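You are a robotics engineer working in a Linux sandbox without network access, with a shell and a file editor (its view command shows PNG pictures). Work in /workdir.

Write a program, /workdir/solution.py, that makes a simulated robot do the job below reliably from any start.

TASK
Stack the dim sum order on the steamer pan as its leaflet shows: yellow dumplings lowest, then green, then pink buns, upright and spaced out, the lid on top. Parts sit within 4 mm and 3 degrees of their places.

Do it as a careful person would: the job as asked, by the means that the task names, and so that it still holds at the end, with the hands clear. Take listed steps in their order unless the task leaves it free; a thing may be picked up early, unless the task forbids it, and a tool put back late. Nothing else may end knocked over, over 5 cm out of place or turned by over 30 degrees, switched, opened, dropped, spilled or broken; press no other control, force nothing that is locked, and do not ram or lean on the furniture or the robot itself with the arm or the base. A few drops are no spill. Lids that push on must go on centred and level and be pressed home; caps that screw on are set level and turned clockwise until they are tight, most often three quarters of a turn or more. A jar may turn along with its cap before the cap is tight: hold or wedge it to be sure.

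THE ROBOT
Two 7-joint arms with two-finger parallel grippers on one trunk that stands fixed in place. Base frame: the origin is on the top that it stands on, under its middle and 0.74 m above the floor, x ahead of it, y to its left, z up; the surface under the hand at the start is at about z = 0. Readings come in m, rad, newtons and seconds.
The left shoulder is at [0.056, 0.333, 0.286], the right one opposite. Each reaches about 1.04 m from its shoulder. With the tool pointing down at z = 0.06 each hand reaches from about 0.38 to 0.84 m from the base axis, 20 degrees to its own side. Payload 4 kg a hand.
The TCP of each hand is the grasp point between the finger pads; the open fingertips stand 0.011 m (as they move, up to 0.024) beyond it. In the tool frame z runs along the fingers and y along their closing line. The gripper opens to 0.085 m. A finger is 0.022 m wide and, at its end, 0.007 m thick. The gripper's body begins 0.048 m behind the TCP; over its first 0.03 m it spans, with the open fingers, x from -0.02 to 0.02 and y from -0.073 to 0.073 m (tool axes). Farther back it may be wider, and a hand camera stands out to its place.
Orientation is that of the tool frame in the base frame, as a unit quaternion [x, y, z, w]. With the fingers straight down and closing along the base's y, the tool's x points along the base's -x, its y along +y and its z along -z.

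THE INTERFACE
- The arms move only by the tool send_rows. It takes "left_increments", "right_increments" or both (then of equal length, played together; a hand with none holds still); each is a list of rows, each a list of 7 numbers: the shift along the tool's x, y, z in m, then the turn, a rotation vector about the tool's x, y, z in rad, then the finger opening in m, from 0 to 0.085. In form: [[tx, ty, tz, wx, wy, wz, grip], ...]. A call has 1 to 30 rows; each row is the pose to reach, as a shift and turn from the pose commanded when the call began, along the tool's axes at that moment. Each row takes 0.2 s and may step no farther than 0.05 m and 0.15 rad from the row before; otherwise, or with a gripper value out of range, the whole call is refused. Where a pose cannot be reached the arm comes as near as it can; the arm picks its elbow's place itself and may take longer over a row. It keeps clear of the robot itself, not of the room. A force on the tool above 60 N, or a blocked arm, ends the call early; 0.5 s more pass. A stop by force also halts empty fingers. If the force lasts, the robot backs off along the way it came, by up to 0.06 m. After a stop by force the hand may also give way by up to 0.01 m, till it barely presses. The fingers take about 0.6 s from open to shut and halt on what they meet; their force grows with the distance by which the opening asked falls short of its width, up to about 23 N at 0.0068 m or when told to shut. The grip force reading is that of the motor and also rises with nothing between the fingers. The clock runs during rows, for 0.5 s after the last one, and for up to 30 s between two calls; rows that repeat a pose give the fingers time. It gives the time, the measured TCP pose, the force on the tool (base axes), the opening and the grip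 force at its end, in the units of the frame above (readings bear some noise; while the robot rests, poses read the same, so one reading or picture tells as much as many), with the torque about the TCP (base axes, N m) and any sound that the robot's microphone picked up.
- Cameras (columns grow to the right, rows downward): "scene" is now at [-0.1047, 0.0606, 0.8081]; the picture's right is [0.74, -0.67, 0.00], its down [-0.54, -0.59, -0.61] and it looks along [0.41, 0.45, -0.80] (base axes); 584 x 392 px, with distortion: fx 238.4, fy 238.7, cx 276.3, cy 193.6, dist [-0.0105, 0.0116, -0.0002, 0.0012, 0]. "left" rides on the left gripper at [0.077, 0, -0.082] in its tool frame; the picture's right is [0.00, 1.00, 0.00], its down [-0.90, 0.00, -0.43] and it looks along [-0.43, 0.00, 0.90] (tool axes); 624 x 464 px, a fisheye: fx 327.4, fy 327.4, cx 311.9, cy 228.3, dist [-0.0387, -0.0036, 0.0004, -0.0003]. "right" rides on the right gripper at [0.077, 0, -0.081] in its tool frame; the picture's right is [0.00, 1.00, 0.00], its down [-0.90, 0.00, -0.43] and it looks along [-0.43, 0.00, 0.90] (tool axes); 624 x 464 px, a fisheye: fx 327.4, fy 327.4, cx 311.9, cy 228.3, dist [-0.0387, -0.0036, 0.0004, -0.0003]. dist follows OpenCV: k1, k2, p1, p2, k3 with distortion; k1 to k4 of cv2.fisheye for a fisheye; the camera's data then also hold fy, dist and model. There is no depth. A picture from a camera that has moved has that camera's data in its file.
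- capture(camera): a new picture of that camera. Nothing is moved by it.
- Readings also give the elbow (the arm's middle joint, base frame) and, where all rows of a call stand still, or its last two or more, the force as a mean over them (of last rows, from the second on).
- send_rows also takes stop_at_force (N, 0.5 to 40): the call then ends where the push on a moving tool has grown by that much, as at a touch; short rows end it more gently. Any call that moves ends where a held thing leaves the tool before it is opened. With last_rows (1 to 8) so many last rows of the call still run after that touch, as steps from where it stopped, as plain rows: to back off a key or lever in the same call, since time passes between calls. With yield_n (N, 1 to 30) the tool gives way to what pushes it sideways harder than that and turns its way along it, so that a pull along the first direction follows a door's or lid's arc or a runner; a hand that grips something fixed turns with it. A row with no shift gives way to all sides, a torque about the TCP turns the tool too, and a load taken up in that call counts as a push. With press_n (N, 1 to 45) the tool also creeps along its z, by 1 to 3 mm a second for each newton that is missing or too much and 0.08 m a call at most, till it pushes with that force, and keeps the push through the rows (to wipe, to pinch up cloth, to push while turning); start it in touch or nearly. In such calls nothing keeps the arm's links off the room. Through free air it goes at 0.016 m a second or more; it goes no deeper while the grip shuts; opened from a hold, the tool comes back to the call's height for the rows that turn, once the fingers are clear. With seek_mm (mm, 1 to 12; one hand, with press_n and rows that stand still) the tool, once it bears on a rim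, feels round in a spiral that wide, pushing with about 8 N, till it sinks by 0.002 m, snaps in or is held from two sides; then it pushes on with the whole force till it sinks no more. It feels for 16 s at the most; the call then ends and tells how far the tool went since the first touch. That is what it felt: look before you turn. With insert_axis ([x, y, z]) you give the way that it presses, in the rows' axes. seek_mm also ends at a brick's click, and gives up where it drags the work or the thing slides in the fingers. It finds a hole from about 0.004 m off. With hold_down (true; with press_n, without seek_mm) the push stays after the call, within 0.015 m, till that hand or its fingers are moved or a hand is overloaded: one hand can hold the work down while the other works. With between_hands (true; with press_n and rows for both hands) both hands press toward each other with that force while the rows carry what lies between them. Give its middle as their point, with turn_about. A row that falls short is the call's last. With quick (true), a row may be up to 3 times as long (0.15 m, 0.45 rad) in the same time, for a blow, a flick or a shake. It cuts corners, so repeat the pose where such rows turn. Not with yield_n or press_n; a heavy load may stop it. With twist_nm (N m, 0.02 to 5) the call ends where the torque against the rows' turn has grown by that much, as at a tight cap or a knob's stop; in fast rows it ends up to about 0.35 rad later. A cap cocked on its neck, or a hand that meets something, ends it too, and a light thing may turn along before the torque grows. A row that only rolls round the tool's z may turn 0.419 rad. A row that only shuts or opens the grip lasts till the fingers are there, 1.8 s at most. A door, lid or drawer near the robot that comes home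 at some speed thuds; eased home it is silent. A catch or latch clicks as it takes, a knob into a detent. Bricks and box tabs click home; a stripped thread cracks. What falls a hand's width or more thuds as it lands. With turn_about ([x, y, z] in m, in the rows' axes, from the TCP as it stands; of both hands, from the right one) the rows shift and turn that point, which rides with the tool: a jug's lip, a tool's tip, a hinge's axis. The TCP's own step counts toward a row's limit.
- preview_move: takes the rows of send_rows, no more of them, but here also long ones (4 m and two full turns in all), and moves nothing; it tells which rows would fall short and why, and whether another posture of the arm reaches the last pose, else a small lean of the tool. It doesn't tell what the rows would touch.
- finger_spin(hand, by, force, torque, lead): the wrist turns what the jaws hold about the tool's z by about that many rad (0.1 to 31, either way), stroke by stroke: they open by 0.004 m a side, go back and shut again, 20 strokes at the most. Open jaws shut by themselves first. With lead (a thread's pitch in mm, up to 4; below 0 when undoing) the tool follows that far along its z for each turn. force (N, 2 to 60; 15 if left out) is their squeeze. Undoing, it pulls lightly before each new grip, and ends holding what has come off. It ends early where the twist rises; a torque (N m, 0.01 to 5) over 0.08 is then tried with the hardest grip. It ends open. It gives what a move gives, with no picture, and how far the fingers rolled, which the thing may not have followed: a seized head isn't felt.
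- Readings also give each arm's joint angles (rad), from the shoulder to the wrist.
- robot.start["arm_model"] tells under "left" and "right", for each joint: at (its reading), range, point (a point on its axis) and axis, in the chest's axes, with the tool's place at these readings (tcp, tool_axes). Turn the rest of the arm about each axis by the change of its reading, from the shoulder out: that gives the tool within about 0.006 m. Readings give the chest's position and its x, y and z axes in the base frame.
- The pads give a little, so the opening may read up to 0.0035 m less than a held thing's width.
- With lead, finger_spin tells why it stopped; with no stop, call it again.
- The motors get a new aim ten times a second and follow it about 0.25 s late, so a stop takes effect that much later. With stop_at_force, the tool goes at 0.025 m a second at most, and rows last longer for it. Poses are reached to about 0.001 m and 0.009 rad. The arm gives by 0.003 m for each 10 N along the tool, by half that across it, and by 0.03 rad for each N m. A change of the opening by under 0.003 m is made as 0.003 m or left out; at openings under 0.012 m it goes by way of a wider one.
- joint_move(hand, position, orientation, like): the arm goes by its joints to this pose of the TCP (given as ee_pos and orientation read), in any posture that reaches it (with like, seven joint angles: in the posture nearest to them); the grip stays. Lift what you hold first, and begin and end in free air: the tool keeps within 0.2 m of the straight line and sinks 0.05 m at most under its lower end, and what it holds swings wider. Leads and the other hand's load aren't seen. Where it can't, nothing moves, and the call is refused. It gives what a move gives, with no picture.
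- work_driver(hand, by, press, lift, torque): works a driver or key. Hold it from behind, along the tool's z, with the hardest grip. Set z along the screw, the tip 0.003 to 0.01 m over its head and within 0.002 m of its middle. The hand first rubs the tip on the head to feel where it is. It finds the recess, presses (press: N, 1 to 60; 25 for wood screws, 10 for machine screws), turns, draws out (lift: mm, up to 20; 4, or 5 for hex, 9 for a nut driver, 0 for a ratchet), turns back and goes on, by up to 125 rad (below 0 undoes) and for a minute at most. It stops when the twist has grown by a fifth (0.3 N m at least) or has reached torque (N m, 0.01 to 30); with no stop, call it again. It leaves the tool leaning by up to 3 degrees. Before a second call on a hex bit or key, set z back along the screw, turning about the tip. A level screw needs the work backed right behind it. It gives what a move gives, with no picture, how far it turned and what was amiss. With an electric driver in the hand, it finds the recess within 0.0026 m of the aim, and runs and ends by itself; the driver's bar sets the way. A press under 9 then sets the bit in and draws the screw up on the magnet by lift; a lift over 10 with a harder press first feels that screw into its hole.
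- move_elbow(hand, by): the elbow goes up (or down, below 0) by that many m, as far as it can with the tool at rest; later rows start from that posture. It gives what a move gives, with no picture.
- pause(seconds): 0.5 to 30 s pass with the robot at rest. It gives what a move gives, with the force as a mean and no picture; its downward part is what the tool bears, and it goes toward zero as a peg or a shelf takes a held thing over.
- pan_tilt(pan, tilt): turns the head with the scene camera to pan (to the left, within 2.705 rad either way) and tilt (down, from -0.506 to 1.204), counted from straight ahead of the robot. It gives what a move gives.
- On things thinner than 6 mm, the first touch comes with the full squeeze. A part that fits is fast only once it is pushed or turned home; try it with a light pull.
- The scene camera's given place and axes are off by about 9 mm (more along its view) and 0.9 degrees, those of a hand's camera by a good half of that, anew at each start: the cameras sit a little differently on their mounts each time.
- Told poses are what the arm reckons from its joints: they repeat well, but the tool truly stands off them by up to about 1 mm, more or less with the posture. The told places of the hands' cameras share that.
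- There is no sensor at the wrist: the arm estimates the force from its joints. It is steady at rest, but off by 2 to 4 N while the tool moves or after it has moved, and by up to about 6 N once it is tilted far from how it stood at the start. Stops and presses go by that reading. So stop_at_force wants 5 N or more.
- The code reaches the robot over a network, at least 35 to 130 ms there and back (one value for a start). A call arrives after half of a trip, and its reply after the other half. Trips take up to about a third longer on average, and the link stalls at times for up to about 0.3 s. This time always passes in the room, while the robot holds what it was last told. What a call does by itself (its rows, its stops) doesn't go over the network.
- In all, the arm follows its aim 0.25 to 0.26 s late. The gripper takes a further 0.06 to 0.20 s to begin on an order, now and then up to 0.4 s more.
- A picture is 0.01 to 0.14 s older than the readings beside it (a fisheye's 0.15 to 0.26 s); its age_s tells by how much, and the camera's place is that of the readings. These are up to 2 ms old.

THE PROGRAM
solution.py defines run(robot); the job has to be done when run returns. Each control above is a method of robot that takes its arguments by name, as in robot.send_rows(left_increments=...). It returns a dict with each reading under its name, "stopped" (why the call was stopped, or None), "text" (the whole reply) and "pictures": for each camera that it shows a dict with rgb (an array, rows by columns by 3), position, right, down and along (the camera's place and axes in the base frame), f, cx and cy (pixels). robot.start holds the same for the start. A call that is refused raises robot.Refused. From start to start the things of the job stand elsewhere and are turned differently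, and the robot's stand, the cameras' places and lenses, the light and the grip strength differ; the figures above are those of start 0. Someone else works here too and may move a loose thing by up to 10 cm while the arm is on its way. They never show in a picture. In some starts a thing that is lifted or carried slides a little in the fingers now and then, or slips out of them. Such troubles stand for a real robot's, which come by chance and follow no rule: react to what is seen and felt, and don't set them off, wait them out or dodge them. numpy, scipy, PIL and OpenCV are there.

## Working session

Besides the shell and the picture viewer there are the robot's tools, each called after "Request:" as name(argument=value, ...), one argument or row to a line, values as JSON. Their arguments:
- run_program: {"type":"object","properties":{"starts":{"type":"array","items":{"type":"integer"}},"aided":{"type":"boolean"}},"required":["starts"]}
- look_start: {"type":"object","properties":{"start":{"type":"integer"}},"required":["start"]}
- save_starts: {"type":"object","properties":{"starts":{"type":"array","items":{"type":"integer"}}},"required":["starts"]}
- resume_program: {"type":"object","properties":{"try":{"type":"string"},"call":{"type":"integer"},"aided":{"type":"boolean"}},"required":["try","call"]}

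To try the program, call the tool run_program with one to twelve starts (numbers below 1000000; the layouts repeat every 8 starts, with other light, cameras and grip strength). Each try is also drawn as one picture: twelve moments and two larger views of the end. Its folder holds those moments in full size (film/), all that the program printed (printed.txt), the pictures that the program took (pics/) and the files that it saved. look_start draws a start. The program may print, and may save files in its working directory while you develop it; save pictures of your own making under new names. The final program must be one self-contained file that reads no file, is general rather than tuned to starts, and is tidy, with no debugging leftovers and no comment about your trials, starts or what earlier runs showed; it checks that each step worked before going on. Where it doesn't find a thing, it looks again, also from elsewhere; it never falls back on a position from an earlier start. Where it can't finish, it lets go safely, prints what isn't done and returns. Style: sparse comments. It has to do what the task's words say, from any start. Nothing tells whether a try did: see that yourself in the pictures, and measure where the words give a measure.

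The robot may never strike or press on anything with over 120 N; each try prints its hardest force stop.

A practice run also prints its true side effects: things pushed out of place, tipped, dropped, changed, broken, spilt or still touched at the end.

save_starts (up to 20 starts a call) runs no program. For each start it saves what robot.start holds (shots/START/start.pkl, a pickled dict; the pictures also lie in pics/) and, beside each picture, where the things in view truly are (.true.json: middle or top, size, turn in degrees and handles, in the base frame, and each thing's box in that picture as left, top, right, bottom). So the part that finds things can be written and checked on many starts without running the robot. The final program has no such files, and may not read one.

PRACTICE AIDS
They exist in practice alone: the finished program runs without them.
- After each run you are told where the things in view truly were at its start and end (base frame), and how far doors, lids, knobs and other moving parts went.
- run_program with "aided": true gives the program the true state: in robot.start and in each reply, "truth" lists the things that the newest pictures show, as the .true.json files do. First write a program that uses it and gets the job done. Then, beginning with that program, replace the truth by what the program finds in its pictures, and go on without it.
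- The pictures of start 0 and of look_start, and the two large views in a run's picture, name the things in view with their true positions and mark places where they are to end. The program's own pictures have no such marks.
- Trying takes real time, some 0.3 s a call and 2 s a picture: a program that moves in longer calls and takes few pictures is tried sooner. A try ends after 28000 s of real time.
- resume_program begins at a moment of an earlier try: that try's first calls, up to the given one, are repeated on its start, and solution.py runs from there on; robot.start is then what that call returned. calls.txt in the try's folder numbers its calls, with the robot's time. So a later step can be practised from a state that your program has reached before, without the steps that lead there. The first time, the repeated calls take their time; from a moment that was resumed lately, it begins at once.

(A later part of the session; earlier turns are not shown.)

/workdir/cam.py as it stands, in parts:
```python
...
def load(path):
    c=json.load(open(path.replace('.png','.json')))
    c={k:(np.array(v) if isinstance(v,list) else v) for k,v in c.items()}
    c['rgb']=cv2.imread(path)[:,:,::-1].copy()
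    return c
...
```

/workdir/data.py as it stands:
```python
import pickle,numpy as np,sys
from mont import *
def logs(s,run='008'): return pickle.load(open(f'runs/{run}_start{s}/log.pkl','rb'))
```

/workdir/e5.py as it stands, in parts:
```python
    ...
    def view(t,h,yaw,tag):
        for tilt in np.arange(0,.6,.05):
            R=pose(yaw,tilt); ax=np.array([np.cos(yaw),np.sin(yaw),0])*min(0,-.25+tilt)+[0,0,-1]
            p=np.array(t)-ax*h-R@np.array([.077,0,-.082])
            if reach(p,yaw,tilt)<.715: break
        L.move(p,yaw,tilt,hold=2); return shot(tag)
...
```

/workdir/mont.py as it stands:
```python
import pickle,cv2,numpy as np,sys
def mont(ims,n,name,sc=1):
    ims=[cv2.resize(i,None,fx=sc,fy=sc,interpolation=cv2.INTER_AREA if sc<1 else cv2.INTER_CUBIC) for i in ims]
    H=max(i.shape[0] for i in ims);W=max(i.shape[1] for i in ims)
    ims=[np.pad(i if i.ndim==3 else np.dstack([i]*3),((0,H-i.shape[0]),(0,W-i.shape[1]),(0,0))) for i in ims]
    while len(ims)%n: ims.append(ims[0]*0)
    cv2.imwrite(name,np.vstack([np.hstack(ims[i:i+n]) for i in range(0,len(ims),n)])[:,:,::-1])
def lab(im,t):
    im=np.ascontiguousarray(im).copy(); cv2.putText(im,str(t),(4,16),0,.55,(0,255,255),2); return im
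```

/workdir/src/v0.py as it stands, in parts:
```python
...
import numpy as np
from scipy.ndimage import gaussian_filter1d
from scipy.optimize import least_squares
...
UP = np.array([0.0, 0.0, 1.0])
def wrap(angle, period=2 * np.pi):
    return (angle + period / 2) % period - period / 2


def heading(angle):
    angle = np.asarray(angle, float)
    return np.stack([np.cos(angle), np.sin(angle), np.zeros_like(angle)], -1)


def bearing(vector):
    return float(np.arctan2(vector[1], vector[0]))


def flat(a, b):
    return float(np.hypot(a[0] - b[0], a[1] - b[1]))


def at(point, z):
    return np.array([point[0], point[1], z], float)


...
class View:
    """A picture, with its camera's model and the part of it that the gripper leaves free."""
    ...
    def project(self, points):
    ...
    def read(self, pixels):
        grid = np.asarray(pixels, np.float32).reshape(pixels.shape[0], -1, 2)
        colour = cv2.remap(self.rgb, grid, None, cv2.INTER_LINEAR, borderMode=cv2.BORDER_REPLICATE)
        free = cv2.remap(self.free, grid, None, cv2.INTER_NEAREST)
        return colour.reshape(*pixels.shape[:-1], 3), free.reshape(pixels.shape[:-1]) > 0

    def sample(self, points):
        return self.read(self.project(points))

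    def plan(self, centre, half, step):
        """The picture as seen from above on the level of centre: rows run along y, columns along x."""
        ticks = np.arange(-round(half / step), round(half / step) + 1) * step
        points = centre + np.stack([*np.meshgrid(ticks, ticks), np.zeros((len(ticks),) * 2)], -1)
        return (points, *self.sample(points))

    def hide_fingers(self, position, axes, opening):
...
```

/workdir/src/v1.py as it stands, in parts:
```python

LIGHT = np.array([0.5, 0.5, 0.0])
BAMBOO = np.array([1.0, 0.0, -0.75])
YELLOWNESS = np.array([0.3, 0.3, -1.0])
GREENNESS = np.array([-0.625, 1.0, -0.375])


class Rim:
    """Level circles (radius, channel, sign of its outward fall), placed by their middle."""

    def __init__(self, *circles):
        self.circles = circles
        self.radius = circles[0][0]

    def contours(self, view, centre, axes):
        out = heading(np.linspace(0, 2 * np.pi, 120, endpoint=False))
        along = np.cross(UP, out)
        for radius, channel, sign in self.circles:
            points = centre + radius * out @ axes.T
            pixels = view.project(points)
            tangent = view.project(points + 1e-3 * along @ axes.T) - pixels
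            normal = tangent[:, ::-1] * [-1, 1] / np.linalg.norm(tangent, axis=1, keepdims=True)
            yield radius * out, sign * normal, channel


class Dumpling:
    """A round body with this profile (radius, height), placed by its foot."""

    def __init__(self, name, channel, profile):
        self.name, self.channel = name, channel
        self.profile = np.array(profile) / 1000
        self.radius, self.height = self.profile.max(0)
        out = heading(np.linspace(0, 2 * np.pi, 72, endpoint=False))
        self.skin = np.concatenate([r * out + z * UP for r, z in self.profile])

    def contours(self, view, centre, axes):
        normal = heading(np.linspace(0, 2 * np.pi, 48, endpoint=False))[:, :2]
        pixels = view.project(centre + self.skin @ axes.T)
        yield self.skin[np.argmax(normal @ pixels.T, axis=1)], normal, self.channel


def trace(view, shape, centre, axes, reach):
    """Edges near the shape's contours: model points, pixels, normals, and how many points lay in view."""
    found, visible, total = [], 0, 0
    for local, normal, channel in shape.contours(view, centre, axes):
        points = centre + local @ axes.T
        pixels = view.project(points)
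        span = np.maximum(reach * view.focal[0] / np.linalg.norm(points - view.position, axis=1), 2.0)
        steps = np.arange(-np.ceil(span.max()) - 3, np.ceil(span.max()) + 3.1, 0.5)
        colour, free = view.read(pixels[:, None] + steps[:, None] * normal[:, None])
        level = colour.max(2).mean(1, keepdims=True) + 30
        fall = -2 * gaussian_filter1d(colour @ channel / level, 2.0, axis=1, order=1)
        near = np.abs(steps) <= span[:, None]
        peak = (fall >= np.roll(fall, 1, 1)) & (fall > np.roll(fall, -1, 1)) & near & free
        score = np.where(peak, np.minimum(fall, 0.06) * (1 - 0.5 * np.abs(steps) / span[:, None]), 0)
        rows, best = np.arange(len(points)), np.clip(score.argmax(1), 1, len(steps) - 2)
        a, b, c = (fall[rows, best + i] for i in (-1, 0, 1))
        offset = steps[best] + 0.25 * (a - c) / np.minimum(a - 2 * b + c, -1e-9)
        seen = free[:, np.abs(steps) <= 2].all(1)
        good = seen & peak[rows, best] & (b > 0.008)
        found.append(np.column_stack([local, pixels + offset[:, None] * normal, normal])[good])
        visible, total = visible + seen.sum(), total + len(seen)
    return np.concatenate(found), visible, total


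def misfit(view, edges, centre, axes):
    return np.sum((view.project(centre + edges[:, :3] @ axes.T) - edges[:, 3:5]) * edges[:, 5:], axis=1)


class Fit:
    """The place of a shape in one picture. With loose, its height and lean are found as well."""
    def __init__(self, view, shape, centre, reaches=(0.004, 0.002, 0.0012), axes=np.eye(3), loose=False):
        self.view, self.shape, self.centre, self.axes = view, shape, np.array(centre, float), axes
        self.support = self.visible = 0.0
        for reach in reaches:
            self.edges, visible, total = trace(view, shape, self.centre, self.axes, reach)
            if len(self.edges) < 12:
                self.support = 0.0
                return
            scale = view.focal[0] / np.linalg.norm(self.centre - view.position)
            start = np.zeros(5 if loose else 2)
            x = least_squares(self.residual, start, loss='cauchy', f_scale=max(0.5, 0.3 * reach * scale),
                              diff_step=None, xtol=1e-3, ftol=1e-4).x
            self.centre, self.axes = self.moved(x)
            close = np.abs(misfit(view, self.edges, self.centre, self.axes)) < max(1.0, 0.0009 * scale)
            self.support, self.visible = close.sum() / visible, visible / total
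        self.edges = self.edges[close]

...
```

View /workdir/v/a.png

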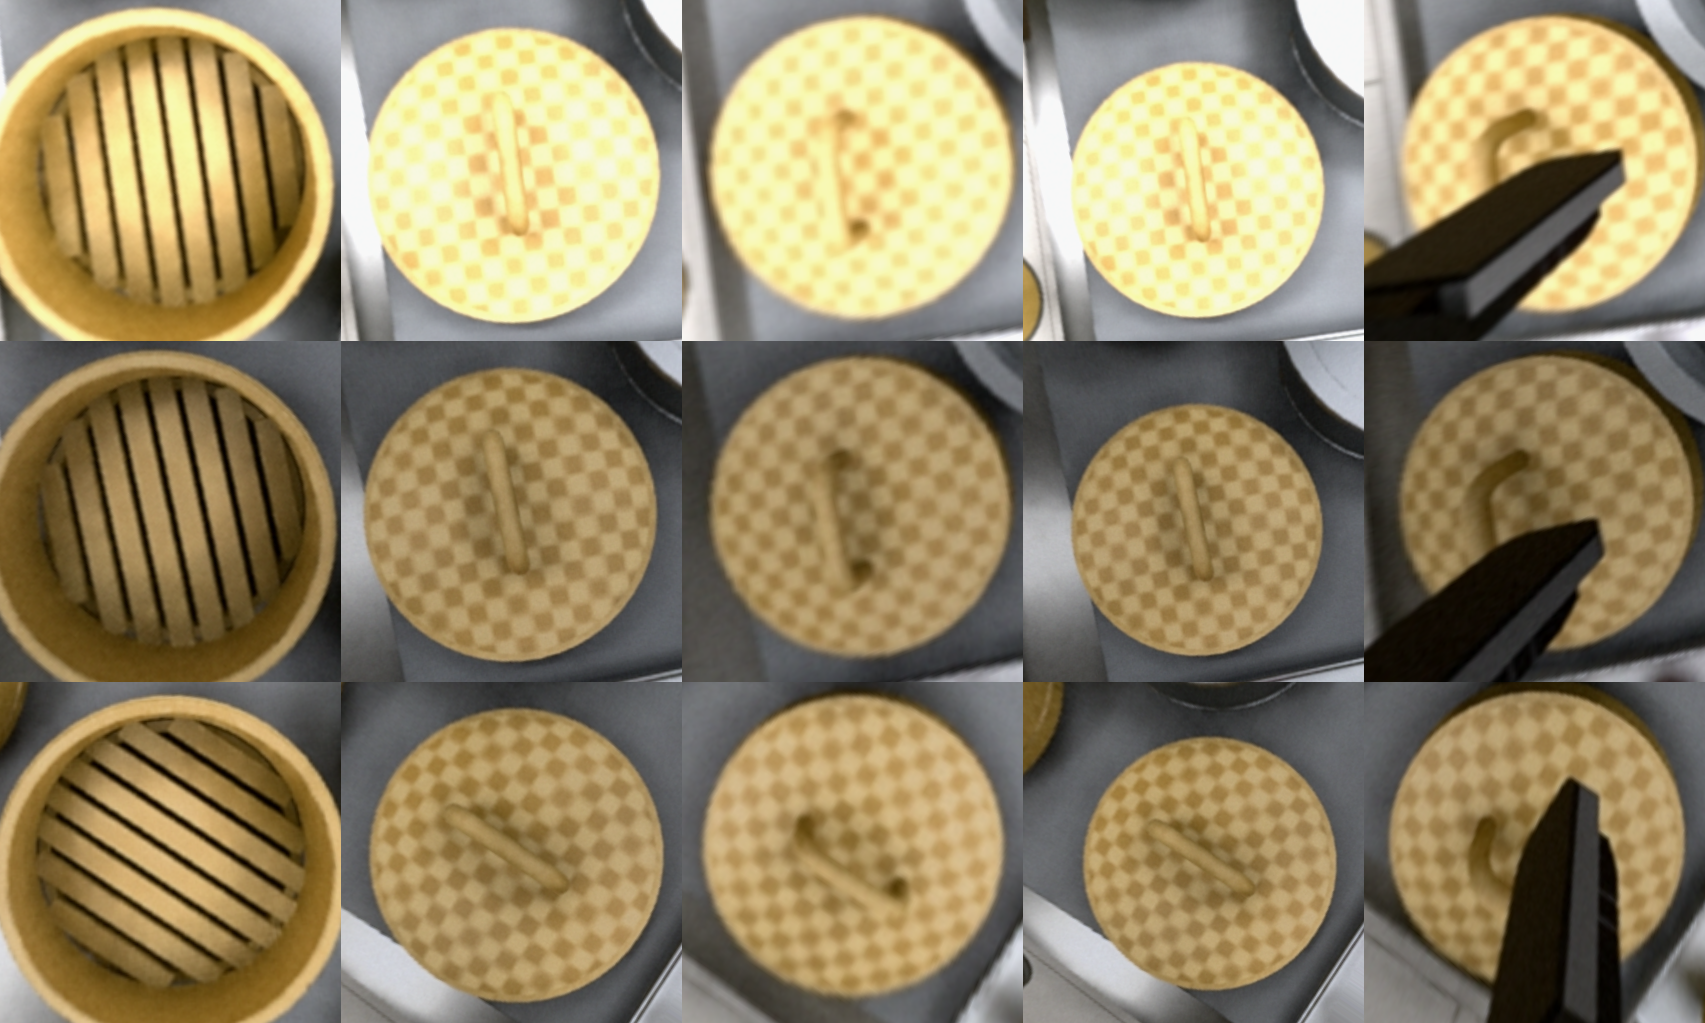

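```bash
cd /workdir; cat > src/v2.py <<'E'


# Sizes in m. A part's place is the middle of its rim; a dumpling's is the middle of its foot.
BOARD_TOP, TRAY_FLOOR = 0.012, 0.016
NEST, SLATS_BELOW_RIM, WALL_RADIUS = 0.007, 0.044, 0.0708
PAN = Rim('pan', 0.040, 0.0, (0.0819, 0.0, LIGHT, 1), (0.0688, -0.001, LIGHT, -1))
BASKET = Rim('basket', 0.056, 0.0, (0.0753, -0.0024, BAMBOO, 1), (0.0678, 0.0, LIGHT, -1))
LID = Rim('lid', 0.0205, 0.040, (0.0765, 0.0, BAMBOO, 1))
YELLOW = Dumpling('yellow', YELLOWNESS, 0.0314,
                  [(13.3, 0), (15.9, 6), (16.4, 13), (16.7, 24.5), (12.5, 27), (4, 29.5)])
GREEN = Dumpling('green', GREENNESS, 0.0371,
                 [(12, 0), (16.7, 4), (19.3, 9), (19.2, 14), (17.5, 19), (12, 24), (6.5, 31)])
PINK = Dumpling('pink', -GREENNESS, 0.0409,
                [(12, 0), (18.7, 4), (20.9, 10), (20.8, 16), (18.8, 22), (14, 28), (6, 34)])
ORDER = ((YELLOW, (45, 135, 225, 315)), (GREEN, (90, 210, 330)), (PINK, (90, 210, 330)))
SLOT_RADIUS = 0.0343


def annulus(inner, outer, step):
    n = int(np.ceil(outer / step))
    y, x = np.mgrid[-n:n + 1, -n:n + 1] * step
    r = np.hypot(x, y)
    weight = ((r >= inner) & (r <= outer)).astype(np.float32)
    return weight / weight.sum(), x / np.maximum(r, step), y / np.maximum(r, step)


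def spread(image, kernel):
    return cv2.filter2D(image.astype(np.float32), -1, kernel.astype(np.float32), borderType=cv2.BORDER_CONSTANT)


def peaks(score, least, apart):
    score = score.copy()
    while score.max() > least:
        row, column = np.unravel_index(score.argmax(), score.shape)
        yield row, column, float(score[row, column])
        cv2.circle(score, (int(column), int(row)), int(apart), 0, -1)


def hues(colour):
    """Masks of the pixels that are tan or yellow, green, pink and orange."""
    r, g, b = np.moveaxis(colour, -1, 0)
    level = colour.max(-1) + 10
    green, warm = colour @ GREENNESS / level, ((r + g) / 2 - b) / level
    is_green = (green > 0.12) & (g > 1.04 * r)
    is_pink = (green < -0.1) & (b > g - 0.02 * level) & (b > 0.3 * r)
    is_orange = (green < -0.11) & (b < g - 0.06 * level) & (g > 0.27 * r)
    is_tan = (warm > 0.14) & (g > 0.55 * r) & ~is_green & ~is_pink
    return {name: mask & (level > 45) for name, mask in
            (('yellow', is_tan | is_orange), ('green', is_green), ('pink', is_pink), ('orange', is_orange))}


def find_rims(view, shape, around, half, least=0.4, step=0.002):
    """Rough places on the level of around where the picture shows this rim, best first."""
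    points, colour, free = view.plan(around, half + 0.09, step)
    level = cv2.GaussianBlur(colour.max(2), (0, 0), 3) + 30
    score = 0
    for radius, _, channel, sign in shape.circles:
        image = cv2.GaussianBlur((colour @ channel).astype(np.float32), (0, 0), 1)
        gy, gx = np.gradient(image) / level
        size = (np.hypot(gx, gy) + 0.01) / np.maximum(free, 1e-6)
        band, x, y = annulus(radius - 0.75 * step, radius + 0.75 * step, step)
        score = score - sign * (spread(gx / size, band * x) + spread(gy / size, band * y))
    score = score / len(shape.circles) / np.maximum(spread(free, band), 0.6)
    tan = spread(hues(colour)['yellow'] & free, band) / np.maximum(spread(free, band), 0.1)
    disc = annulus(0, 0.065, step)[0]
    tan = spread(hues(colour)['yellow'] & free, disc) / np.maximum(spread(free, disc), 0.1)
    score *= (tan < 0.35) if shape is PAN else (tan > 0.35)
    score *= np.abs(points - around).max(2) <= half
    return [(points[i, j], s) for i, j, s in peaks(score, least, 0.06 / step)]


def grain(view, centre, axes, periods, angles):
    """Direction and strength of the stripes in a disc, given as periods at angles to that direction."""
    ticks = np.arange(-56, 57) * 0.001
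    x, y = np.meshgrid(ticks, ticks)
    colour, free = view.sample(centre + np.stack([x, y, 0 * x], -1) @ axes.T)
    weight = (np.clip(1.5 - 1.5 * (x * x + y * y) / 0.056 ** 2, 0, 1) * free).astype(np.float32)
    image = np.log(colour @ np.array([0.25, 0.25, 0.5], np.float32) + 20)
    image -= cv2.GaussianBlur(image * weight, (0, 0), 7) / (cv2.GaussianBlur(weight, (0, 0), 7) + 1e-6)
    spectrum = np.abs(np.fft.fftshift(np.fft.fft2(image * weight, (512, 512)))) / max(weight.sum(), 1500)
    directions = np.arange(0, np.pi, 0.002)
    strength = 0
    for period, angle in zip(periods, angles):
        radii = 0.512 / period * np.array([0.96, 1, 1.04])[:, None, None]
        u, v = np.moveaxis(256 + radii * heading(directions + angle)[:, :2], -1, 0)
        strength = strength + map_coordinates(spectrum, [v, u], order=3).max(0) / len(periods)
    return float(directions[strength.argmax()]), float(strength.max()), float(np.median(strength))


def slats(fit):
    """Direction of a basket's slats, or None where it shows none."""
    angle, peak, usual = grain(fit.view, fit.centre - SLATS_BELOW_RIM * fit.axes[:, 2], fit.axes,
                               (0.016, 0.008), (np.pi / 2, np.pi / 2))
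    fit.dbg = (peak, usual)
    return bearing(fit.axes @ heading(angle)) if peak > max(0.03, 4 * usual) else None


def handle(fit):
    """Direction of the lid's handle: that line of the weave along which the weave is hidden."""
    angle, peak, usual = grain(fit.view, fit.centre + 0.008 * fit.axes[:, 2], fit.axes,
                               (0.0147, 0.0147), (np.pi / 4, -np.pi / 4))
    fit.dbg = (peak, usual)
    if peak < max(0.006, 3 * usual):
        return None

    def weave(direction):
        along, across = heading(direction), heading(direction + np.pi / 2)
        local = (np.linspace(-0.026, 0.026, 53)[:, None, None] * along
                 + np.linspace(-0.0025, 0.0025, 5)[:, None] * across + 0.035 * UP)
        colour, free = fit.view.sample(fit.centre + local @ fit.axes.T)
        image = gaussian_filter1d(np.log(colour.sum(2) + colour[..., 2] + 60), 1.0, axis=0)
        ripple = (image - gaussian_filter1d(image, 5.0, axis=0))[free]
        return np.abs(ripple).mean() if ripple.size else 1.0

    fit.dbg += (weave(angle), weave(angle + np.pi / 2))
    return bearing(fit.axes @ heading(min((angle, angle + np.pi / 2), key=weave)))


def find_food(view, around, half, step=0.0015):
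    """Rough places (kind, foot) of the dumplings that stand on the level of around."""
    points, colour, free = view.plan(around + 0.016 * UP, half, step)
    masks = hues(colour)
    found = []
    for kind in (YELLOW, GREEN, PINK):
        mask = masks[kind.name] & free
        if kind is YELLOW:
            mask = cv2.morphologyEx(mask.astype(np.uint8), cv2.MORPH_CLOSE, np.ones((7, 7), np.uint8))
        inside, outside = annulus(0, 0.9 * kind.radius, step)[0], annulus(0.026, 0.031, step)[0]
        seen = spread(free, inside)
        score = (spread(mask, inside) / np.maximum(seen, 0.6)
                 - 1.3 * spread(mask, outside) / np.maximum(spread(free, outside), 0.3))
        found += [(kind, at(points[i, j], around[2]))
                  for i, j, _ in peaks(cv2.GaussianBlur(score, (0, 0), 1), 0.45, 0.027 / step)]
    points, colour, free = view.plan(around + YELLOW.height * UP, half, step)
    dot = hues(colour)['orange'] & free
    score = spread(dot, annulus(0, 0.0035, step)[0]) - spread(dot, annulus(0.015, 0.02, step)[0]) * 3
    for i, j, _ in peaks(cv2.GaussianBlur(score, (0, 0), 1), 0.4, 0.025 / step):
        found.append((YELLOW, at(points[i, j], around[2])))
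    return found
E
python3 - <<'E'
s=open('/workdir/src/v1.py').read()
a=s.index('class Rim'); b=s.index('class Dumpling')
s=s[:a]+'''class Rim:
    """A round part that reaches below and above its rim, with the rim's edges (radius, rise, channel, sign)."""

    def __init__(self, name, below, above, *circles):
        self.name, self.below, self.above, self.circles = name, below, above, circles
        self.radius = circles[0][0]

    def contours(self, view, centre, axes):
        out = heading(np.linspace(0, 2 * np.pi, 120, endpoint=False))
        for radius, rise, channel, sign in self.circles:
            local = radius * out + rise * UP
            points = centre + local @ axes.T
            tangent = view.project(points + 1e-3 * np.cross(UP, out) @ axes.T) - view.project(points)
            yield local, sign * tangent[:, ::-1] * [-1, 1] / np.linalg.norm(tangent, axis=1, keepdims=True), channel


'''+s[b:]
s=s.replace('''    """A round body with this profile (radius, height), placed by its foot."""

    def __init__(self, name, channel, profile):
        self.name, self.channel = name, channel
''','''    """A round body of this least width and this profile (radius and height, in mm)."""

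    def __init__(self, name, channel, width, profile):
        self.name, self.channel, self.width = name, channel, width
''')
open('/workdir/src/v1.py','w').write(s)
s=open('/workdir/src/v0.py').read()
s=s.replace("import gaussian_filter1d","import gaussian_filter1d, map_coordinates")
open('/workdir/src/v0.py','w').write(s)
s=open('/workdir/src/v2.py').read()
s=s.replace("    tan = spread(hues(colour)['yellow'] & free, band) / np.maximum(spread(free, band), 0.1)\n","")
open('/workdir/src/v2.py','w').write(s)
E
cat > vis.py <<'E'
for f in ('v0','v1','v2'): exec(open(f'src/{f}.py').read())
from data import *
import time
np.set_printoptions(precision=4,suppress=True,linewidth=170)
def mk(l,gain=None,mount=None):
    tag,c,tr,(p,R),op=l
    v=View(c,gain,mount); v.hide_fingers(p,R,op); return v
NAME={'pork':'yellow','chive':'green','peach':'pink'}
def tname(t): return NAME.get(t['name'].split()[0],t['name'].split()[-1])
E
cat > t5.py <<'E'
exec(open('vis.py').read())
M=pickle.load(open('mounts.pkl','rb'))
for s in (8,10,33):
    L=logs(s); gain=View(L[0][1]).gain
    for i,mount in ((0,None),(0,M[s]),(6,M[s]),(7,M[s]),(8,M[s])):
        v=mk(L[i],gain,mount); print('--',s,L[i][0],mount is not None); t0=time.time()
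        for sh in (PAN,BASKET,LID):
            for c,sc in find_rims(v,sh,at(v.position,BOARD_TOP+sh.below),.4,.3):
                t=min(L[i][2],key=lambda t:flat(t['centre'],c)+(tname(t) in('board','tray'))); f=Fit(v,sh,c)
                d=slats(f) if sh is BASKET else handle(f) if sh is LID else None
                print('  ',sh.name,'sc %.2f'%sc,tname(t),np.round((f.centre-t['centre'])[:2]*1e3,1),'sup %.2f vis %.2f'%(f.support,f.visible),None if d is None else round(wrap(np.degrees(d)-t['yaw'],180),1),np.round(getattr(f,'dbg',0),3))
        print('t',round(time.time()-t0,2))
E
python3 t5.py
```

```text
-- 8 over False
   pan sc 0.87 pan [-5.8 -5.6] sup 0.40 vis 1.00 None 0
   basket sc 0.66 basket [ 2.1 -4.1] sup 0.33 vis 1.00 0.2 [0.091 0.001]
   basket sc 0.64 basket [-0.5  3.5] sup 0.45 vis 1.00 0.3 [0.101 0.002]
   basket sc 0.51 basket [3.3 1.7] sup 0.38 vis 1.00 0.3 [0.071 0.002]
   lid sc 0.91 lid [ 1.7 -6.5] sup 0.57 vis 1.00 -0.4 [0.024 0.004 0.009 0.038]
   lid sc 0.74 basket [-14.7  -5.1] sup 0.62 vis 1.00 44.9 [0.045 0.004 0.088 0.084]
   lid sc 0.68 basket [ -4.7 -27.6] sup 0.61 vis 1.00 -44.8 [0.044 0.005 0.064 0.069]
   lid sc 0.67 basket [-10.6 -17.2] sup 0.46 vis 1.00 44.5 [0.036 0.004 0.029 0.064]
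   lid sc 0.37 yellow [-129.4  -48.9] sup 0.25 vis 0.60 None [0.03  0.011]
t 0.67
-- 8 over True
   pan sc 0.92 pan [0. 0.] sup 1.00 vis 1.00 None 0
   basket sc 0.82 basket [1.6 1. ] sup 0.67 vis 1.00 -0.2 [0.092 0.001]
   basket sc 0.69 basket [0.8 2.5] sup 0.45 vis 1.00 -0.1 [0.105 0.002]
   basket sc 0.60 basket [1.8 1.8] sup 0.55 vis 1.00 -0.1 [0.072 0.002]
   lid sc 0.91 lid [2.6 0.1] sup 0.73 vis 1.00 -0.9 [0.024 0.004 0.007 0.049]
   lid sc 0.65 basket [ -2.2 -24.5] sup 0.61 vis 1.00 -45.1 [0.049 0.005 0.094 0.09 ]
   lid sc 0.51 basket [-11.8 -16.9] sup 0.28 vis 1.00 44.5 [0.039 0.004 0.029 0.071]
   lid sc 0.51 basket [-10.   -3.6] sup 0.30 vis 1.00 -45.3 [0.051 0.003 0.107 0.096]
t 0.63
-- 8 lid True
   pan sc 0.76 lid [ 134.9 -114. ] sup 0.59 vis 0.70 None 0
   basket sc 0.55 basket [-0.6  0.7] sup 0.62 vis 1.00 -0.2 [0.112 0.004]
   lid sc 0.91 lid [0.2 0.6] sup 0.90 vis 1.00 -0.1 [0.028 0.002 0.044 0.009]
   lid sc 0.34 basket [  1.5 -61.3] sup 0.21 vis 1.00 None [0.015 0.006]
   lid sc 0.34 leaflet [-116.3 -201.6] sup 0.46 vis 0.33 None [0.001 0.001]
   lid sc 0.31 basket [-41.4  99.5] sup 0.19 vis 0.52 None [0.011 0.007]
t 0.6
-- 8 pan True
   pan sc 0.93 pan [-0.3 -0.1] sup 0.97 vis 1.00 None 0
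   basket sc 0.87 basket [0.5 0.7] sup 0.89 vis 0.71 0.0 [0.074 0.006]
   basket sc 0.59 basket [-0.1  1.2] sup 0.69 vis 0.71 -0.4 [0.035 0.002]
   basket sc 0.59 basket [0.4 0.8] sup 0.80 vis 0.47 -0.1 [0.107 0.004]
   lid sc 0.92 lid [1.1 1. ] sup 0.91 vis 0.80 None [0.03  0.015]
   lid sc 0.50 basket [-20.4 -35.2] sup 0.48 vis 0.54 44.7 [0.046 0.007 0.011 1.   ]
   lid sc 0.44 basket [4.5 4.8] sup 0.37 vis 0.81 44.2 [0.056 0.013 0.097 1.   ]
   lid sc 0.43 basket [-134.   15.] sup 0.30 vis 0.56 -34.8 [0.016 0.004 0.    0.   ]
   lid sc 0.43 basket [-45.1 -64.4] sup 0.44 vis 0.80 None [0.003 0.002]
   lid sc 0.37 basket [ -74.2 -118.2] sup 0.28 vis 0.67 None [0.007 0.005]
t 0.73
-- 8 basket True
   pan sc 0.77 lid [ 135.9 -114.9] sup 0.85 vis 1.00 None 0
   basket sc 0.92 basket [0.6 0.1] sup 0.97 vis 1.00 -0.2 [0.184 0.002]
   basket sc 0.73 basket [ 0.2 -0.2] sup 0.73 vis 0.60 -0.1 [0.183 0.002]
   lid sc 0.90 lid [ 1.2 -0.4] sup 0.89 vis 0.76 -1.1 [0.025 0.006 0.082 0.006]
   lid sc 0.52 basket [-13.4 -19.1] sup 0.47 vis 0.62 44.4 [0.078 0.006 0.144 0.165]
   lid sc 0.38 yellow [-65.4 -37.9] sup 0.46 vis 0.33 None [0.001 0.001]
   lid sc 0.36 basket [-12.1  15.3] sup 0.38 vis 1.00 45.0 [0.089 0.004 0.196 0.212]
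t 0.6
-- 10 over False
   pan sc 0.93 pan [-9.8  5.9] sup 0.93 vis 1.00 None 0
   basket sc 0.90 basket [-10.8   5.2] sup 0.83 vis 1.00 0.0 [0.147 0.001]
   basket sc 0.89 basket [-9.1  4. ] sup 0.88 vis 1.00 0.0 [0.163 0.003]
   basket sc 0.84 basket [-11.    3.2] sup 0.85 vis 1.00 0.2 [0.12  0.004]
   lid sc 0.92 lid [-9.6  6.2] sup 0.85 vis 1.00 -0.6 [0.039 0.006 0.077 0.013]
   lid sc 0.37 basket [-16.8 -29.2] sup 0.40 vis 1.00 44.7 [0.059 0.006 0.066 0.077]
   lid sc 0.31 basket [-36.2   1.2] sup 0.38 vis 1.00 45.2 [0.064 0.004 0.123 0.11 ]
t 0.6
-- 10 over True
   pan sc 0.93 pan [0.  0.4] sup 1.00 vis 1.00 None 0
   basket sc 0.90 basket [0.8 0.8] sup 0.93 vis 1.00 -0.2 [0.15  0.001]
   basket sc 0.89 basket [-0.4  0.7] sup 0.97 vis 1.00 -0.2 [0.164 0.003]
   basket sc 0.85 basket [-0.2  0.8] sup 0.93 vis 1.00 -0.2 [0.122 0.004]
   lid sc 0.93 lid [1.4 0.2] sup 1.00 vis 1.00 -0.7 [0.04  0.006 0.014 0.072]
   lid sc 0.36 basket [ -7.9 -36.9] sup 0.17 vis 1.00 -45.5 [0.053 0.006 0.042 0.038]
   lid sc 0.31 basket [-17.4 -15.8] sup 0.29 vis 1.00 44.7 [0.054 0.005 0.066 0.035]
   lid sc 0.30 basket [-23.3  -3.1] sup 0.32 vis 1.00 44.8 [0.066 0.004 0.123 0.131]
t 0.66
-- 10 lid True
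   pan sc 0.84 pan [-1.4 -0.7] sup 0.89 vis 0.75 None 0
   basket sc 0.82 basket [-1.6 -0.4] sup 0.73 vis 1.00 -0.1 [0.134 0.005]
   lid sc 0.93 lid [-1.5 -0.6] sup 1.00 vis 1.00 -0.1 [0.045 0.004 0.016 0.071]
t 0.49
-- 10 pan True
   pan sc 0.93 pan [-0.8  0.3] sup 1.00 vis 1.00 None 0
   basket sc 0.89 basket [-0.2  0.5] sup 0.92 vis 0.77 -0.3 [0.106 0.009]
   basket sc 0.77 basket [-0.9  0.1] sup 0.73 vis 0.88 0.0 [0.049 0.002]
   basket sc 0.64 basket [-1.3  0.1] sup 0.94 vis 0.45 -0.1 [0.14  0.006]
   lid sc 0.93 lid [-0.5  1. ] sup 0.97 vis 0.81 1.0 [0.038 0.011 0.025 0.07 ]
   lid sc 0.54 basket [4.2 6.9] sup 0.46 vis 0.63 -45.4 [0.093 0.012 0.234 0.21 ]
   lid sc 0.40 basket [4.5 2.5] sup 0.31 vis 0.82 44.8 [0.077 0.018 1.    0.092]
   lid sc 0.37 basket [-28.4 -41.7] sup 0.40 vis 0.50 -45.3 [0.05 0.01 1.   1.  ]
   lid sc 0.33 basket [ -80.4 -109.4] sup 0.26 vis 0.67 None [0.009 0.007]
t 0.66
-- 10 basket True
   pan sc 0.83 pan [-0.3 -0.3] sup 0.94 vis 1.00 None 0
   pan sc 0.33 pink [ 23.3 -16.8] sup 0.31 vis 0.64 None 0
   basket sc 0.93 basket [ 0.4 -0.3] sup 0.99 vis 1.00 -0.1 [0.228 0.002]
   basket sc 0.87 basket [-0.2 -0.2] sup 0.98 vis 0.59 -0.1 [0.235 0.002]
   lid sc 0.92 lid [-0.2 -0.3] sup 0.85 vis 0.80 -0.5 [0.038 0.009 0.019 0.139]
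   lid sc 0.43 basket [-22.1 -22.1] sup 0.43 vis 0.62 45.0 [0.08  0.006 0.049 0.141]
   lid sc 0.38 green [ -5.8 -12.7] sup 0.39 vis 0.47 None [0.026 0.017]
   lid sc 0.30 basket [-306.8  101.4] sup 0.40 vis 0.46 None [0.013 0.008]
t 0.61
-- 33 over False
   pan sc 0.92 pan [-3.9 -1. ] sup 0.96 vis 1.00 None 0
   basket sc 0.87 basket [-4.8  2.2] sup 0.96 vis 1.00 -0.1 [0.17  0.002]
   basket sc 0.87 basket [-1.5 -0. ] sup 0.87 vis 1.00 -0.1 [0.155 0.001]
   basket sc 0.78 basket [-1.6  1.9] sup 0.82 vis 1.00 -0.2 [0.129 0.004]
   lid sc 0.93 lid [-2.  -2.2] sup 1.00 vis 1.00 -0.7 [0.041 0.006 0.012 0.071]
   lid sc 0.52 basket [-13.1   5.7] sup 0.26 vis 1.00 -45.3 [0.081 0.004 0.19  0.162]
   lid sc 0.41 basket [-25.8   3. ] sup 0.28 vis 1.00 44.5 [0.059 0.004 0.054 0.03 ]
   lid sc 0.40 basket [-20.7  -6.8] sup 0.28 vis 1.00 44.7 [0.082 0.005 0.168 0.181]
t 0.6
-- 33 over True
   pan sc 0.93 pan [ 0.3 -0. ] sup 1.00 vis 1.00 None 0
   basket sc 0.87 basket [ 0.6 -0.2] sup 0.92 vis 1.00 0.3 [0.156 0.001]
   basket sc 0.87 basket [-0.3 -0.4] sup 0.96 vis 1.00 0.5 [0.171 0.002]
   basket sc 0.83 basket [ 0.  -0.7] sup 0.93 vis 1.00 0.3 [0.129 0.004]
   lid sc 0.93 lid [0.1 0.2] sup 0.98 vis 1.00 -0.3 [0.041 0.006 0.075 0.012]
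   lid sc 0.40 basket [-35.5 -22.7] sup 0.17 vis 1.00 45.4 [0.052 0.005 0.037 0.039]
   lid sc 0.35 basket [-33.9  10.2] sup 0.24 vis 1.00 45.3 [0.045 0.003 0.012 0.036]
   lid sc 0.35 basket [-23.7  14.4] sup 0.21 vis 1.00 45.2 [0.062 0.003 0.114 0.103]
t 0.64
-- 33 lid True
   pan sc 0.85 pan [ 0.9 -0.4] sup 0.88 vis 0.74 None 0
   basket sc 0.85 basket [1.3 0.5] sup 0.77 vis 1.00 0.3 [0.146 0.005]
   lid sc 0.93 lid [0.9 0.3] sup 1.00 vis 1.00 0.4 [0.047 0.004 0.08  0.017]
   lid sc 0.52 basket [13.8 13.3] sup 0.70 vis 0.44 None [0.012 0.007]
   lid sc 0.36 lid [-254.   270.6] sup 0.44 vis 0.51 None [0.031 0.01 ]
   lid sc 0.36 basket [11.2 10.6] sup 0.29 vis 1.00 None [0.014 0.007]
t 0.56
-- 33 pan True
   pan sc 0.92 pan [0.3 0.1] sup 1.00 vis 1.00 None 0
   basket sc 0.89 basket [0.5 0. ] sup 0.81 vis 0.73 0.3 [0.101 0.008]
   basket sc 0.79 basket [-1.2 -1.3] sup 0.71 vis 0.70 0.7 [0.053 0.003]
   basket sc 0.62 basket [-1.1 -0.5] sup 0.91 vis 0.45 0.3 [0.137 0.006]
   lid sc 0.93 lid [0.1 1. ] sup 0.95 vis 0.80 None [0.038 0.013]
   lid sc 0.53 basket [-44.3 -10.6] sup 0.48 vis 0.51 -44.3 [0.057 0.008 1.    1.   ]
   lid sc 0.44 basket [-34.9  32.4] sup 0.32 vis 0.57 43.1 [0.026 0.008 0.012 0.018]
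   lid sc 0.35 green [-38.2   4.9] sup 0.25 vis 0.56 None [0.022 0.014]
   lid sc 0.32 basket [-50.7 -10.1] sup 0.20 vis 0.79 41.5 [0.015 0.004 0.011 0.025]
   lid sc 0.31 basket [17.7 24.3] sup 0.32 vis 0.62 -45.0 [0.036 0.007 0.058 0.062]
   lid sc 0.31 basket [-36.4 211.2] sup 0.23 vis 1.00 None [0.01  0.004]
t 0.72
-- 33 basket True
   pan sc 0.84 pan [-0.2  0.2] sup 0.94 vis 1.00 None 0
   pan sc 0.32 pink [  5.1 -25. ] sup 0.31 vis 0.68 None 0
   basket sc 0.93 basket [0.1 0.1] sup 0.96 vis 1.00 0.3 [0.24  0.002]
   basket sc 0.86 basket [ 0.2 -0.3] sup 0.99 vis 0.57 0.5 [0.237 0.003]
   lid sc 0.92 lid [-0.2  0.9] sup 0.95 vis 0.76 -0.7 [0.039 0.01  0.129 0.015]
   lid sc 0.44 basket [-24.    5.4] sup 0.15 vis 0.65 45.2 [0.088 0.006 0.135 0.17 ]
   lid sc 0.35 basket [-97.3 303.1] sup 0.29 vis 0.66 None [0.012 0.007]
   lid sc 0.31 basket [-139.   -19.7] sup 0.30 vis 0.39 None [0.016 0.013]
t 0.58
```

```bash
cd /workdir; python3 - <<'E'
s=open('src/v1.py').read()
s=s.replace('''LIGHT = np.array([0.5, 0.5, 0.0])
BAMBOO = np.array([1.0, 0.0, -0.75])
YELLOWNESS = np.array([0.3, 0.3, -1.0])
GREENNESS = np.array([-0.625, 1.0, -0.375])
''','''# Weights of red, green and blue that fall across an edge, from the thing to what is behind it.
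LIGHT = np.array([0.5, 0.5, 0.0])
BAMBOO = np.array([[1.0, 0.0, -0.75], LIGHT])
YELLOWNESS = np.array([0.3, 0.3, -1.0])
GREENNESS = np.array([-0.625, 1.0, -0.375])
''')
s=s.replace("""        level = colour.max(2).mean(1, keepdims=True) + 30
        fall = -2 * gaussian_filter1d(colour @ channel / level, 2.0, axis=1, order=1)
""","""        level = colour.max(2).mean(1, keepdims=True) + 30
        fall = (-2 * gaussian_filter1d(colour @ np.atleast_2d(channel).T, 2.0, axis=1, order=1)).max(2) / level
""")
open('src/v1.py','w').write(s)
s=open('src/v2.py').read()
s=s.replace("(colour @ channel).astype","(colour @ np.atleast_2d(channel).mean(0)).astype")
s=s.replace("""    strength = 0
""","""    strength = 1
""").replace("strength = strength + map_coordinates(spectrum, [v, u], order=3).max(0) / len(periods)","strength = strength * np.sqrt(np.abs(map_coordinates(spectrum, [v, u], order=3).max(0)))")
s=s.replace("if peak < max(0.006, 3 * usual):","if peak < max(0.008, 2.5 * usual):")
s=s.replace("""    return found
""","""    return found


def crown(fit):
    \"\"\"How far from its upright place a dumpling's dot or knob shows (m), or None where it shows none.\"\"\"
    kind = fit.shape
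    points, colour, free = fit.view.plan(fit.centre + (kind.height - 0.001) * UP, 0.04, 0.0005)
    if kind is YELLOW:
        signal, size, least = -colour @ GREENNESS / (colour.max(2) + 10), 0.0035, 0.06
    else:
        signal, size, least = np.log(colour[..., 1] + 20) * hues(colour)['green'], 0.005, 0.08
    signal = cv2.GaussianBlur(signal.astype(np.float32), (0, 0), 1)
    ring = annulus(size + 0.002, size + 0.004, 0.0005)[0]
    around = cv2.erode(signal, (ring > 0).astype(np.uint8)) if kind is GREEN else 0
    inside = spread(signal, annulus(0, size, 0.0005)[0])
    score = inside - spread(signal, ring) if kind is YELLOW else (inside - spread(signal, ring)) * (around > 1)
    score[(np.linalg.norm(points - points[80, 80], axis=2) > 0.022) | ~free] = 0
    row, column = np.unravel_index(score.argmax(), score.shape)
    fit.dbg = score.max()
    return points[row, column] - points[80, 80] if score.max() > least else None
""")
open('src/v2.py','w').write(s)
E
cat > t6.py <<'E'
exec(open('vis.py').read())
M=pickle.load(open('mounts.pkl','rb'))
from collections import defaultdict
for s in (8,10,33):
    L=logs(s); gain=View(L[0][1]).gain; S=defaultdict(list); miss=[]; false=[]
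    for i,l in enumerate(L):
        if l[0] not in ('over','tray','lid','pan','basket','f_pre','f_check','stack') or (s==33 and i>32): continue
        v=mk(l,gain,M[s]); T=[t for t in l[2] if tname(t) in NAME.values()]
        z=.016
        if l[0]=='f_check':
            b=max([t for t in l[2] if tname(t)=='basket'],key=lambda t:t['centre'][2]); z=b['centre'][2]+.028-.044
            cand=find_food(v,at(b['centre'],z),.07)
        else: cand=find_food(v,at(v.position,z),.4)
        T=[t for t in T if abs(t['foot_top_z'][0]-z)<.008]; hit=set()
        for k,c in cand:
            f=Fit(v,k,c,(.005,.003,.0015)); t=min(T,key=lambda t:flat(t['centre'],f.centre)) if T else None
            cr=crown(f) if k is not PINK else None
            if t and flat(t['centre'],f.centre)<.008 and tname(t)==k.name:
                hit.add(id(t)); S[k.name,l[0]=='f_check'].append((flat(t['centre'],f.centre)*1e3,f.support,-1 if cr is None else np.linalg.norm(cr)*1e3,getattr(f,'dbg',0),t['tilt']))
            elif f.support>.45: false.append((i,k.name,round(float(f.support),2),round(float(f.visible),2),round(flat(t['centre'],f.centre)*1e3) if t else None,cr is not None))
        for t in T:
            P=np.array(t['centre']); d=P-v.position
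            if id(t) not in hit and v.sample(P+.02*heading(np.arange(8)))[1].all() and np.hypot(*d[:2])<-d[2]: miss.append((i,tname(t),t['tilt']))
    for k,a in sorted(S.items()):
        a=np.array(a); u=a[a[:,4]<10]
        print(s,k,len(a),'err',np.percentile(u[:,0],[50,90,100]).round(1),'sup',np.percentile(u[:,1],[0,10,50]).round(2),'crown',np.percentile(u[:,2],[0,10,50,90,100]).round(1),np.percentile(u[:,3],[10,50]).round(2),'tipped',a[a[:,4]>=10][:3,1:].round(2).tolist())
    print(' miss',miss[:20]); print(' false',false[:20])
E
time python3 t6.py
```

```text
8 ('green', False) 44 err [0.9 1.5 2. ] sup [0.67 0.85 0.99] crown [ 1.4  1.6 12.5 21.2 22. ] [0.23 0.29] tipped []
8 ('green', True) 3 err [0.3 0.6 0.7] sup [0.98 0.98 0.98] crown [ 6.1  6.6  8.5 12.  12.9] [0.32 0.32] tipped []
8 ('pink', False) 52 err [0.7 1.4 3.2] sup [0.54 0.79 0.96] crown [-1. -1. -1. -1. -1.] [0. 0.] tipped []
8 ('pink', True) 6 err [1.  1.2 1.3] sup [0.96 0.96 1.  ] crown [-1. -1. -1. -1. -1.] [0. 0.] tipped []
8 ('yellow', False) 60 err [0.7 1.3 6.3] sup [0.29 0.71 0.81] crown [ 0.5  1.   2.   4.3 16. ] [0.07 0.1 ] tipped []
8 ('yellow', True) 10 err [0.6 0.9 1.4] sup [0.4  0.43 0.47] crown [0.7 1.  1.1 1.8 1.8] [0.1 0.1] tipped []
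 miss []
 false [(0, 'yellow', 0.5, 1.0, 334, False), (1, 'yellow', 0.53, 0.62, 278, False), (2, 'yellow', 0.48, 1.0, 382, False), (3, 'yellow', 0.62, 1.0, 312, False), (5, 'yellow', 0.56, 1.0, 306, False), (5, 'yellow', 0.46, 1.0, 310, False), (5, 'yellow', 0.79, 1.0, 366, False), (6, 'yellow', 0.58, 0.69, 379, False), (7, 'yellow', 0.59, 0.71, 78, False), (8, 'yellow', 0.5, 1.0, 24, False), (8, 'yellow', 0.48, 0.52, 179, False), (13, 'yellow', 0.46, 1.0, 318, False), (14, 'yellow', 0.67, 0.5, 142, True), (14, 'yellow', 0.46, 0.54, 103, True), (38, 'yellow', 0.52, 1.0, 726, False), (44, 'yellow', 0.46, 0.54, 138, False), (44, 'yellow', 0.6, 1.0, 177, False), (62, 'yellow', 0.81, 0.44, 332, False), (62, 'yellow', 0.47, 0.62, 919, False), (62, 'yellow', 0.46, 1.0, 897, False)]
10 ('green', False) 39 err [1.3 1.9 6.1] sup [0.62 0.83 0.98] crown [ 0.5  1.1 14.4 21.1 21.8] [0.22 0.3 ] tipped []
10 ('green', True) 6 err [0.8 0.9 1. ] sup [0.9  0.93 0.99] crown [ 1.1  2.3  3.5  8.9 12. ] [0.31 0.35] tipped []
10 ('pink', False) 54 err [1.1 1.8 2.4] sup [0.4  0.76 0.96] crown [-1. -1. -1. -1. -1.] [0. 0.] tipped []
10 ('yellow', False) 95 err [1.3 1.8 7.3] sup [0.38 0.62 0.81] crown [ 0.5  1.5  2.8  6.3 15. ] [0.08 0.09] tipped [[0.87, -1.0, 0.04, 180.0], [0.79, 11.05, 0.1, 180.0], [0.71, 21.22, 0.1, 180.0]]
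10 ('yellow', True) 5 err [1.6 1.9 2. ] sup [0.6  0.62 0.67] crown [0.5 0.7 1.  1.1 1.1] [0.1 0.1] tipped []
 miss []
 false [(0, 'yellow', 0.52, 0.52, 144, False), (1, 'yellow', 0.92, 0.5, 282, False), (1, 'yellow', 0.52, 0.56, 165, False), (2, 'yellow', 0.46, 1.0, 188, False), (2, 'yellow', 0.59, 0.56, 172, False), (3, 'yellow', 0.46, 1.0, 277, False), (5, 'yellow', 0.58, 1.0, 279, False), (6, 'yellow', 0.48, 0.6, 297, False), (6, 'yellow', 0.48, 1.0, 371, False), (6, 'yellow', 0.63, 0.73, 278, False), (6, 'yellow', 0.48, 1.0, 458, False), (6, 'yellow', 0.77, 1.0, 432, True), (7, 'yellow', 0.53, 0.62, 79, False), (8, 'yellow', 0.48, 1.0, 279, False), (8, 'yellow', 0.56, 1.0, 140, False), (8, 'yellow', 0.48, 0.92, 23, False), (8, 'yellow', 0.56, 1.0, 140, False), (8, 'yellow', 0.51, 0.94, 402, True), (13, 'yellow', 0.48, 1.0, 16, True), (32, 'yellow', 0.53, 0.4, 257, False)]
33 ('green', False) 29 err [0.9 1.7 3.2] sup [0.9  0.94 1.  ] crown [ 0.5  1.1 10.8 18.7 21.9] [0.26 0.3 ] tipped []
33 ('pink', False) 34 err [1.  1.7 7.6] sup [0.   0.8  0.96] crown [-1. -1. -1. -1. -1.] [0. 0.] tipped []
33 ('yellow', False) 67 err [1.  1.7 7.7] sup [0.22 0.71 0.79] crown [-1.   1.1  2.8  5.4 10.5] [0.07 0.09] tipped []
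33 ('yellow', True) 6 err [1.1 1.3 1.4] sup [0.42 0.45 0.55] crown [0.7 1.1 1.9 6.  9.6] [0.09 0.1 ] tipped []
 miss []
 false [(0, 'yellow', 0.54, 1.0, 259, False), (0, 'yellow', 0.52, 1.0, 385, True), (1, 'yellow', 0.46, 0.5, 104, False), (1, 'yellow', 0.67, 0.44, 129, False), (1, 'yellow', 0.5, 0.54, 136, False), (1, 'yellow', 0.59, 0.46, 441, False), (2, 'yellow', 0.48, 0.65, 425, False), (2, 'yellow', 0.58, 1.0, 299, False), (3, 'yellow', 0.59, 0.6, 295, False), (4, 'yellow', 0.64, 0.52, 193, False), (4, 'yellow', 0.48, 1.0, 78, False), (4, 'yellow', 0.7, 0.48, 214, False), (4, 'yellow', 0.52, 0.52, 96, False), (4, 'yellow', 0.5, 0.62, 111, False), (5, 'yellow', 0.6, 1.0, 242, False), (5, 'yellow', 0.48, 0.65, 69, False), (5, 'yellow', 0.5, 0.83, 307, True), (6, 'yellow', 0.62, 0.44, 247, False), (6, 'yellow', 0.54, 1.0, 238, False), (6, 'yellow', 0.46, 1.0, 306, False)]
real	0m30.344s
user	0m29.003s
sys	0m0.982s
```

```bash
cd /workdir; python3 - <<'E'
s=open('src/v1.py').read()
a=s.index('class Dumpling'); b=s.index('def trace')
s=s[:a]+'''class Dumpling:
    """A round body of this least width: its outline, then its top marks, each a channel and a profile (r, z in mm)."""

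    def __init__(self, name, width, *bodies):
        self.name, self.width = name, width
        out = heading(np.linspace(0, 2 * np.pi, 72, endpoint=False))
        self.bodies = [(channel, np.concatenate([r * out + z * UP for r, z in profile]) / 1000)
                       for channel, profile in bodies]
        self.radius, _, self.height = self.bodies[0][1].max(0)

    def contours(self, view, centre, axes):
        for channel, skin in self.bodies:
            count = 48 if skin.max(0)[0] > 0.01 else 20
            normal = heading(np.linspace(0, 2 * np.pi, count, endpoint=False))[:, :2]
            yield skin[np.argmax(normal @ view.project(centre + skin @ axes.T).T, axis=1)], normal, channel


'''+s[b:]
s=s.replace("""    found, visible, total = [], 0, 0
    for local, normal, channel in shape.contours(view, centre, axes):""","""    found, visible, total = [], [], 0
    for index, (local, normal, channel) in enumerate(shape.contours(view, centre, axes)):""")
s=s.replace("""        found.append(np.column_stack([local, pixels + offset[:, None] * normal, normal])[good])
        visible, total = visible + seen.sum(), total + len(seen)
    return np.concatenate(found), visible, total""","""        found.append(np.column_stack([local, pixels + offset[:, None] * normal, normal, 0 * b + index])[good])
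        visible.append(seen.sum())
        total += len(seen)
    return np.concatenate(found), np.array(visible), total""")
s=s.replace("edges[:, 5:], axis=1)","edges[:, 5:7], axis=1)")
s=s.replace("""        self.support = self.visible = 0.0
""","""        self.support = self.marks = self.visible = 0.0
""").replace("""                self.support = 0.0
""","""                self.support = self.marks = 0.0
""")
s=s.replace("""            self.support, self.visible = close.sum() / visible, visible / total
""","""            self.support, self.visible = close.sum() / visible.sum(), visible.sum() / total
            self.marks = np.sum(close & (self.edges[:, 7] > 0)) / max(visible[1:].sum(), 10)
""")
open('src/v1.py','w').write(s)
s=open('src/v2.py').read()
a=s.index('YELLOW = '); b=s.index('ORDER = ')
s=s[:a]+'''YELLOW = Dumpling('yellow', 0.0314,
                  (YELLOWNESS, [(13.3, 0), (15.9, 6), (16.4, 13), (16.7, 24.5), (12.5, 27), (4, 29.5)]),
                  (FILLING, [(12.5, 24.5), (12.3, 27)]), (-GREENNESS, [(4.2, 27), (3.6, 29)]))
GREEN = Dumpling('green', 0.0371,
                 (GREENNESS, [(12, 0), (16.7, 4), (19.3, 9), (19.2, 14), (17.5, 19), (12, 24), (6, 31)]),
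                 (LIGHT, [(5.3, 31)]))
PINK = Dumpling('pink', 0.0409,
                (-GREENNESS, [(12, 0), (18.7, 4), (20.9, 10), (20.8, 16), (18.8, 22), (14, 28), (6, 34)]))
'''+s[b:s.index('\n\ndef crown')]
open('src/v2.py','w').write(s)
s=open('src/v1.py').read()
s=s.replace("GREENNESS = np.array([-0.625, 1.0, -0.375])\n","GREENNESS = np.array([-0.625, 1.0, -0.375])\nFILLING = np.array([0.2, -0.9, 0.8])\n")
open('src/v1.py','w').write(s)
E
cat > t7.py <<'E'
exec(open('vis.py').read())
M=pickle.load(open('mounts.pkl','rb'))
VV=[]
for s in (8,10,33):
    L=logs(s); gain=View(L[0][1]).gain
    for l in L[1:9]: VV.append((mk(l,gain,M[s]),l[2]))
for d in (YELLOW,GREEN,PINK):
    sil=Dumpling('s',1,(d.bodies[0][0],[(1,1)])); sil.bodies=d.bodies[:1]
    A=[]
    for v,tr in VV:
        for t in tr:
            if tname(t)!=d.name: continue
            c=at(t['centre'],.016)
            if np.linalg.norm(c-v.position)>.3 or flat(c,v.position)>.8*(v.position[2]-.03): continue
            e,vis,tot=trace(v,d,c,np.eye(3),.002)
            if vis.sum()<.9*tot: continue
            r0=misfit(v,e,c,np.eye(3)); e2=e.copy(); rr=np.hypot(e[:,0],e[:,1]); e2[:,:2]*=((rr+1e-3)/rr)[:,None]
            A+=list(zip(e[:,7],misfit(v,e2,c,np.eye(3))-r0,misfit(v,e,c+UP*.001,np.eye(3))-r0,-r0))
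    A=np.array(A)
    for k in np.unique(A[:,0]):
        a=A[A[:,0]==k]; x=least_squares(lambda x:a[:,1:3]@x-a[:,3],[0,0],loss='cauchy').x; print(d.name,k,len(a),'dr,dz',x.round(2),np.median(np.abs(a[:,1:3]@x-a[:,3])))
E
python3 t7.py
```

```text
yellow 0.0 1642 dr,dz [0.01 0.97] 0.8225289659820341
yellow 1.0 1545 dr,dz [-0.1   2.47] 0.7480822627425586
yellow 2.0 432 dr,dz [-0.25  3.22] 0.7974397493130485
green 0.0 905 dr,dz [ 0.04 -0.09] 0.7620362457231754
green 1.0 377 dr,dz [-0.42  0.95] 0.8112877008104177
pink 0.0 1768 dr,dz [ 0.06 -0.24] 0.8317233215584148
```

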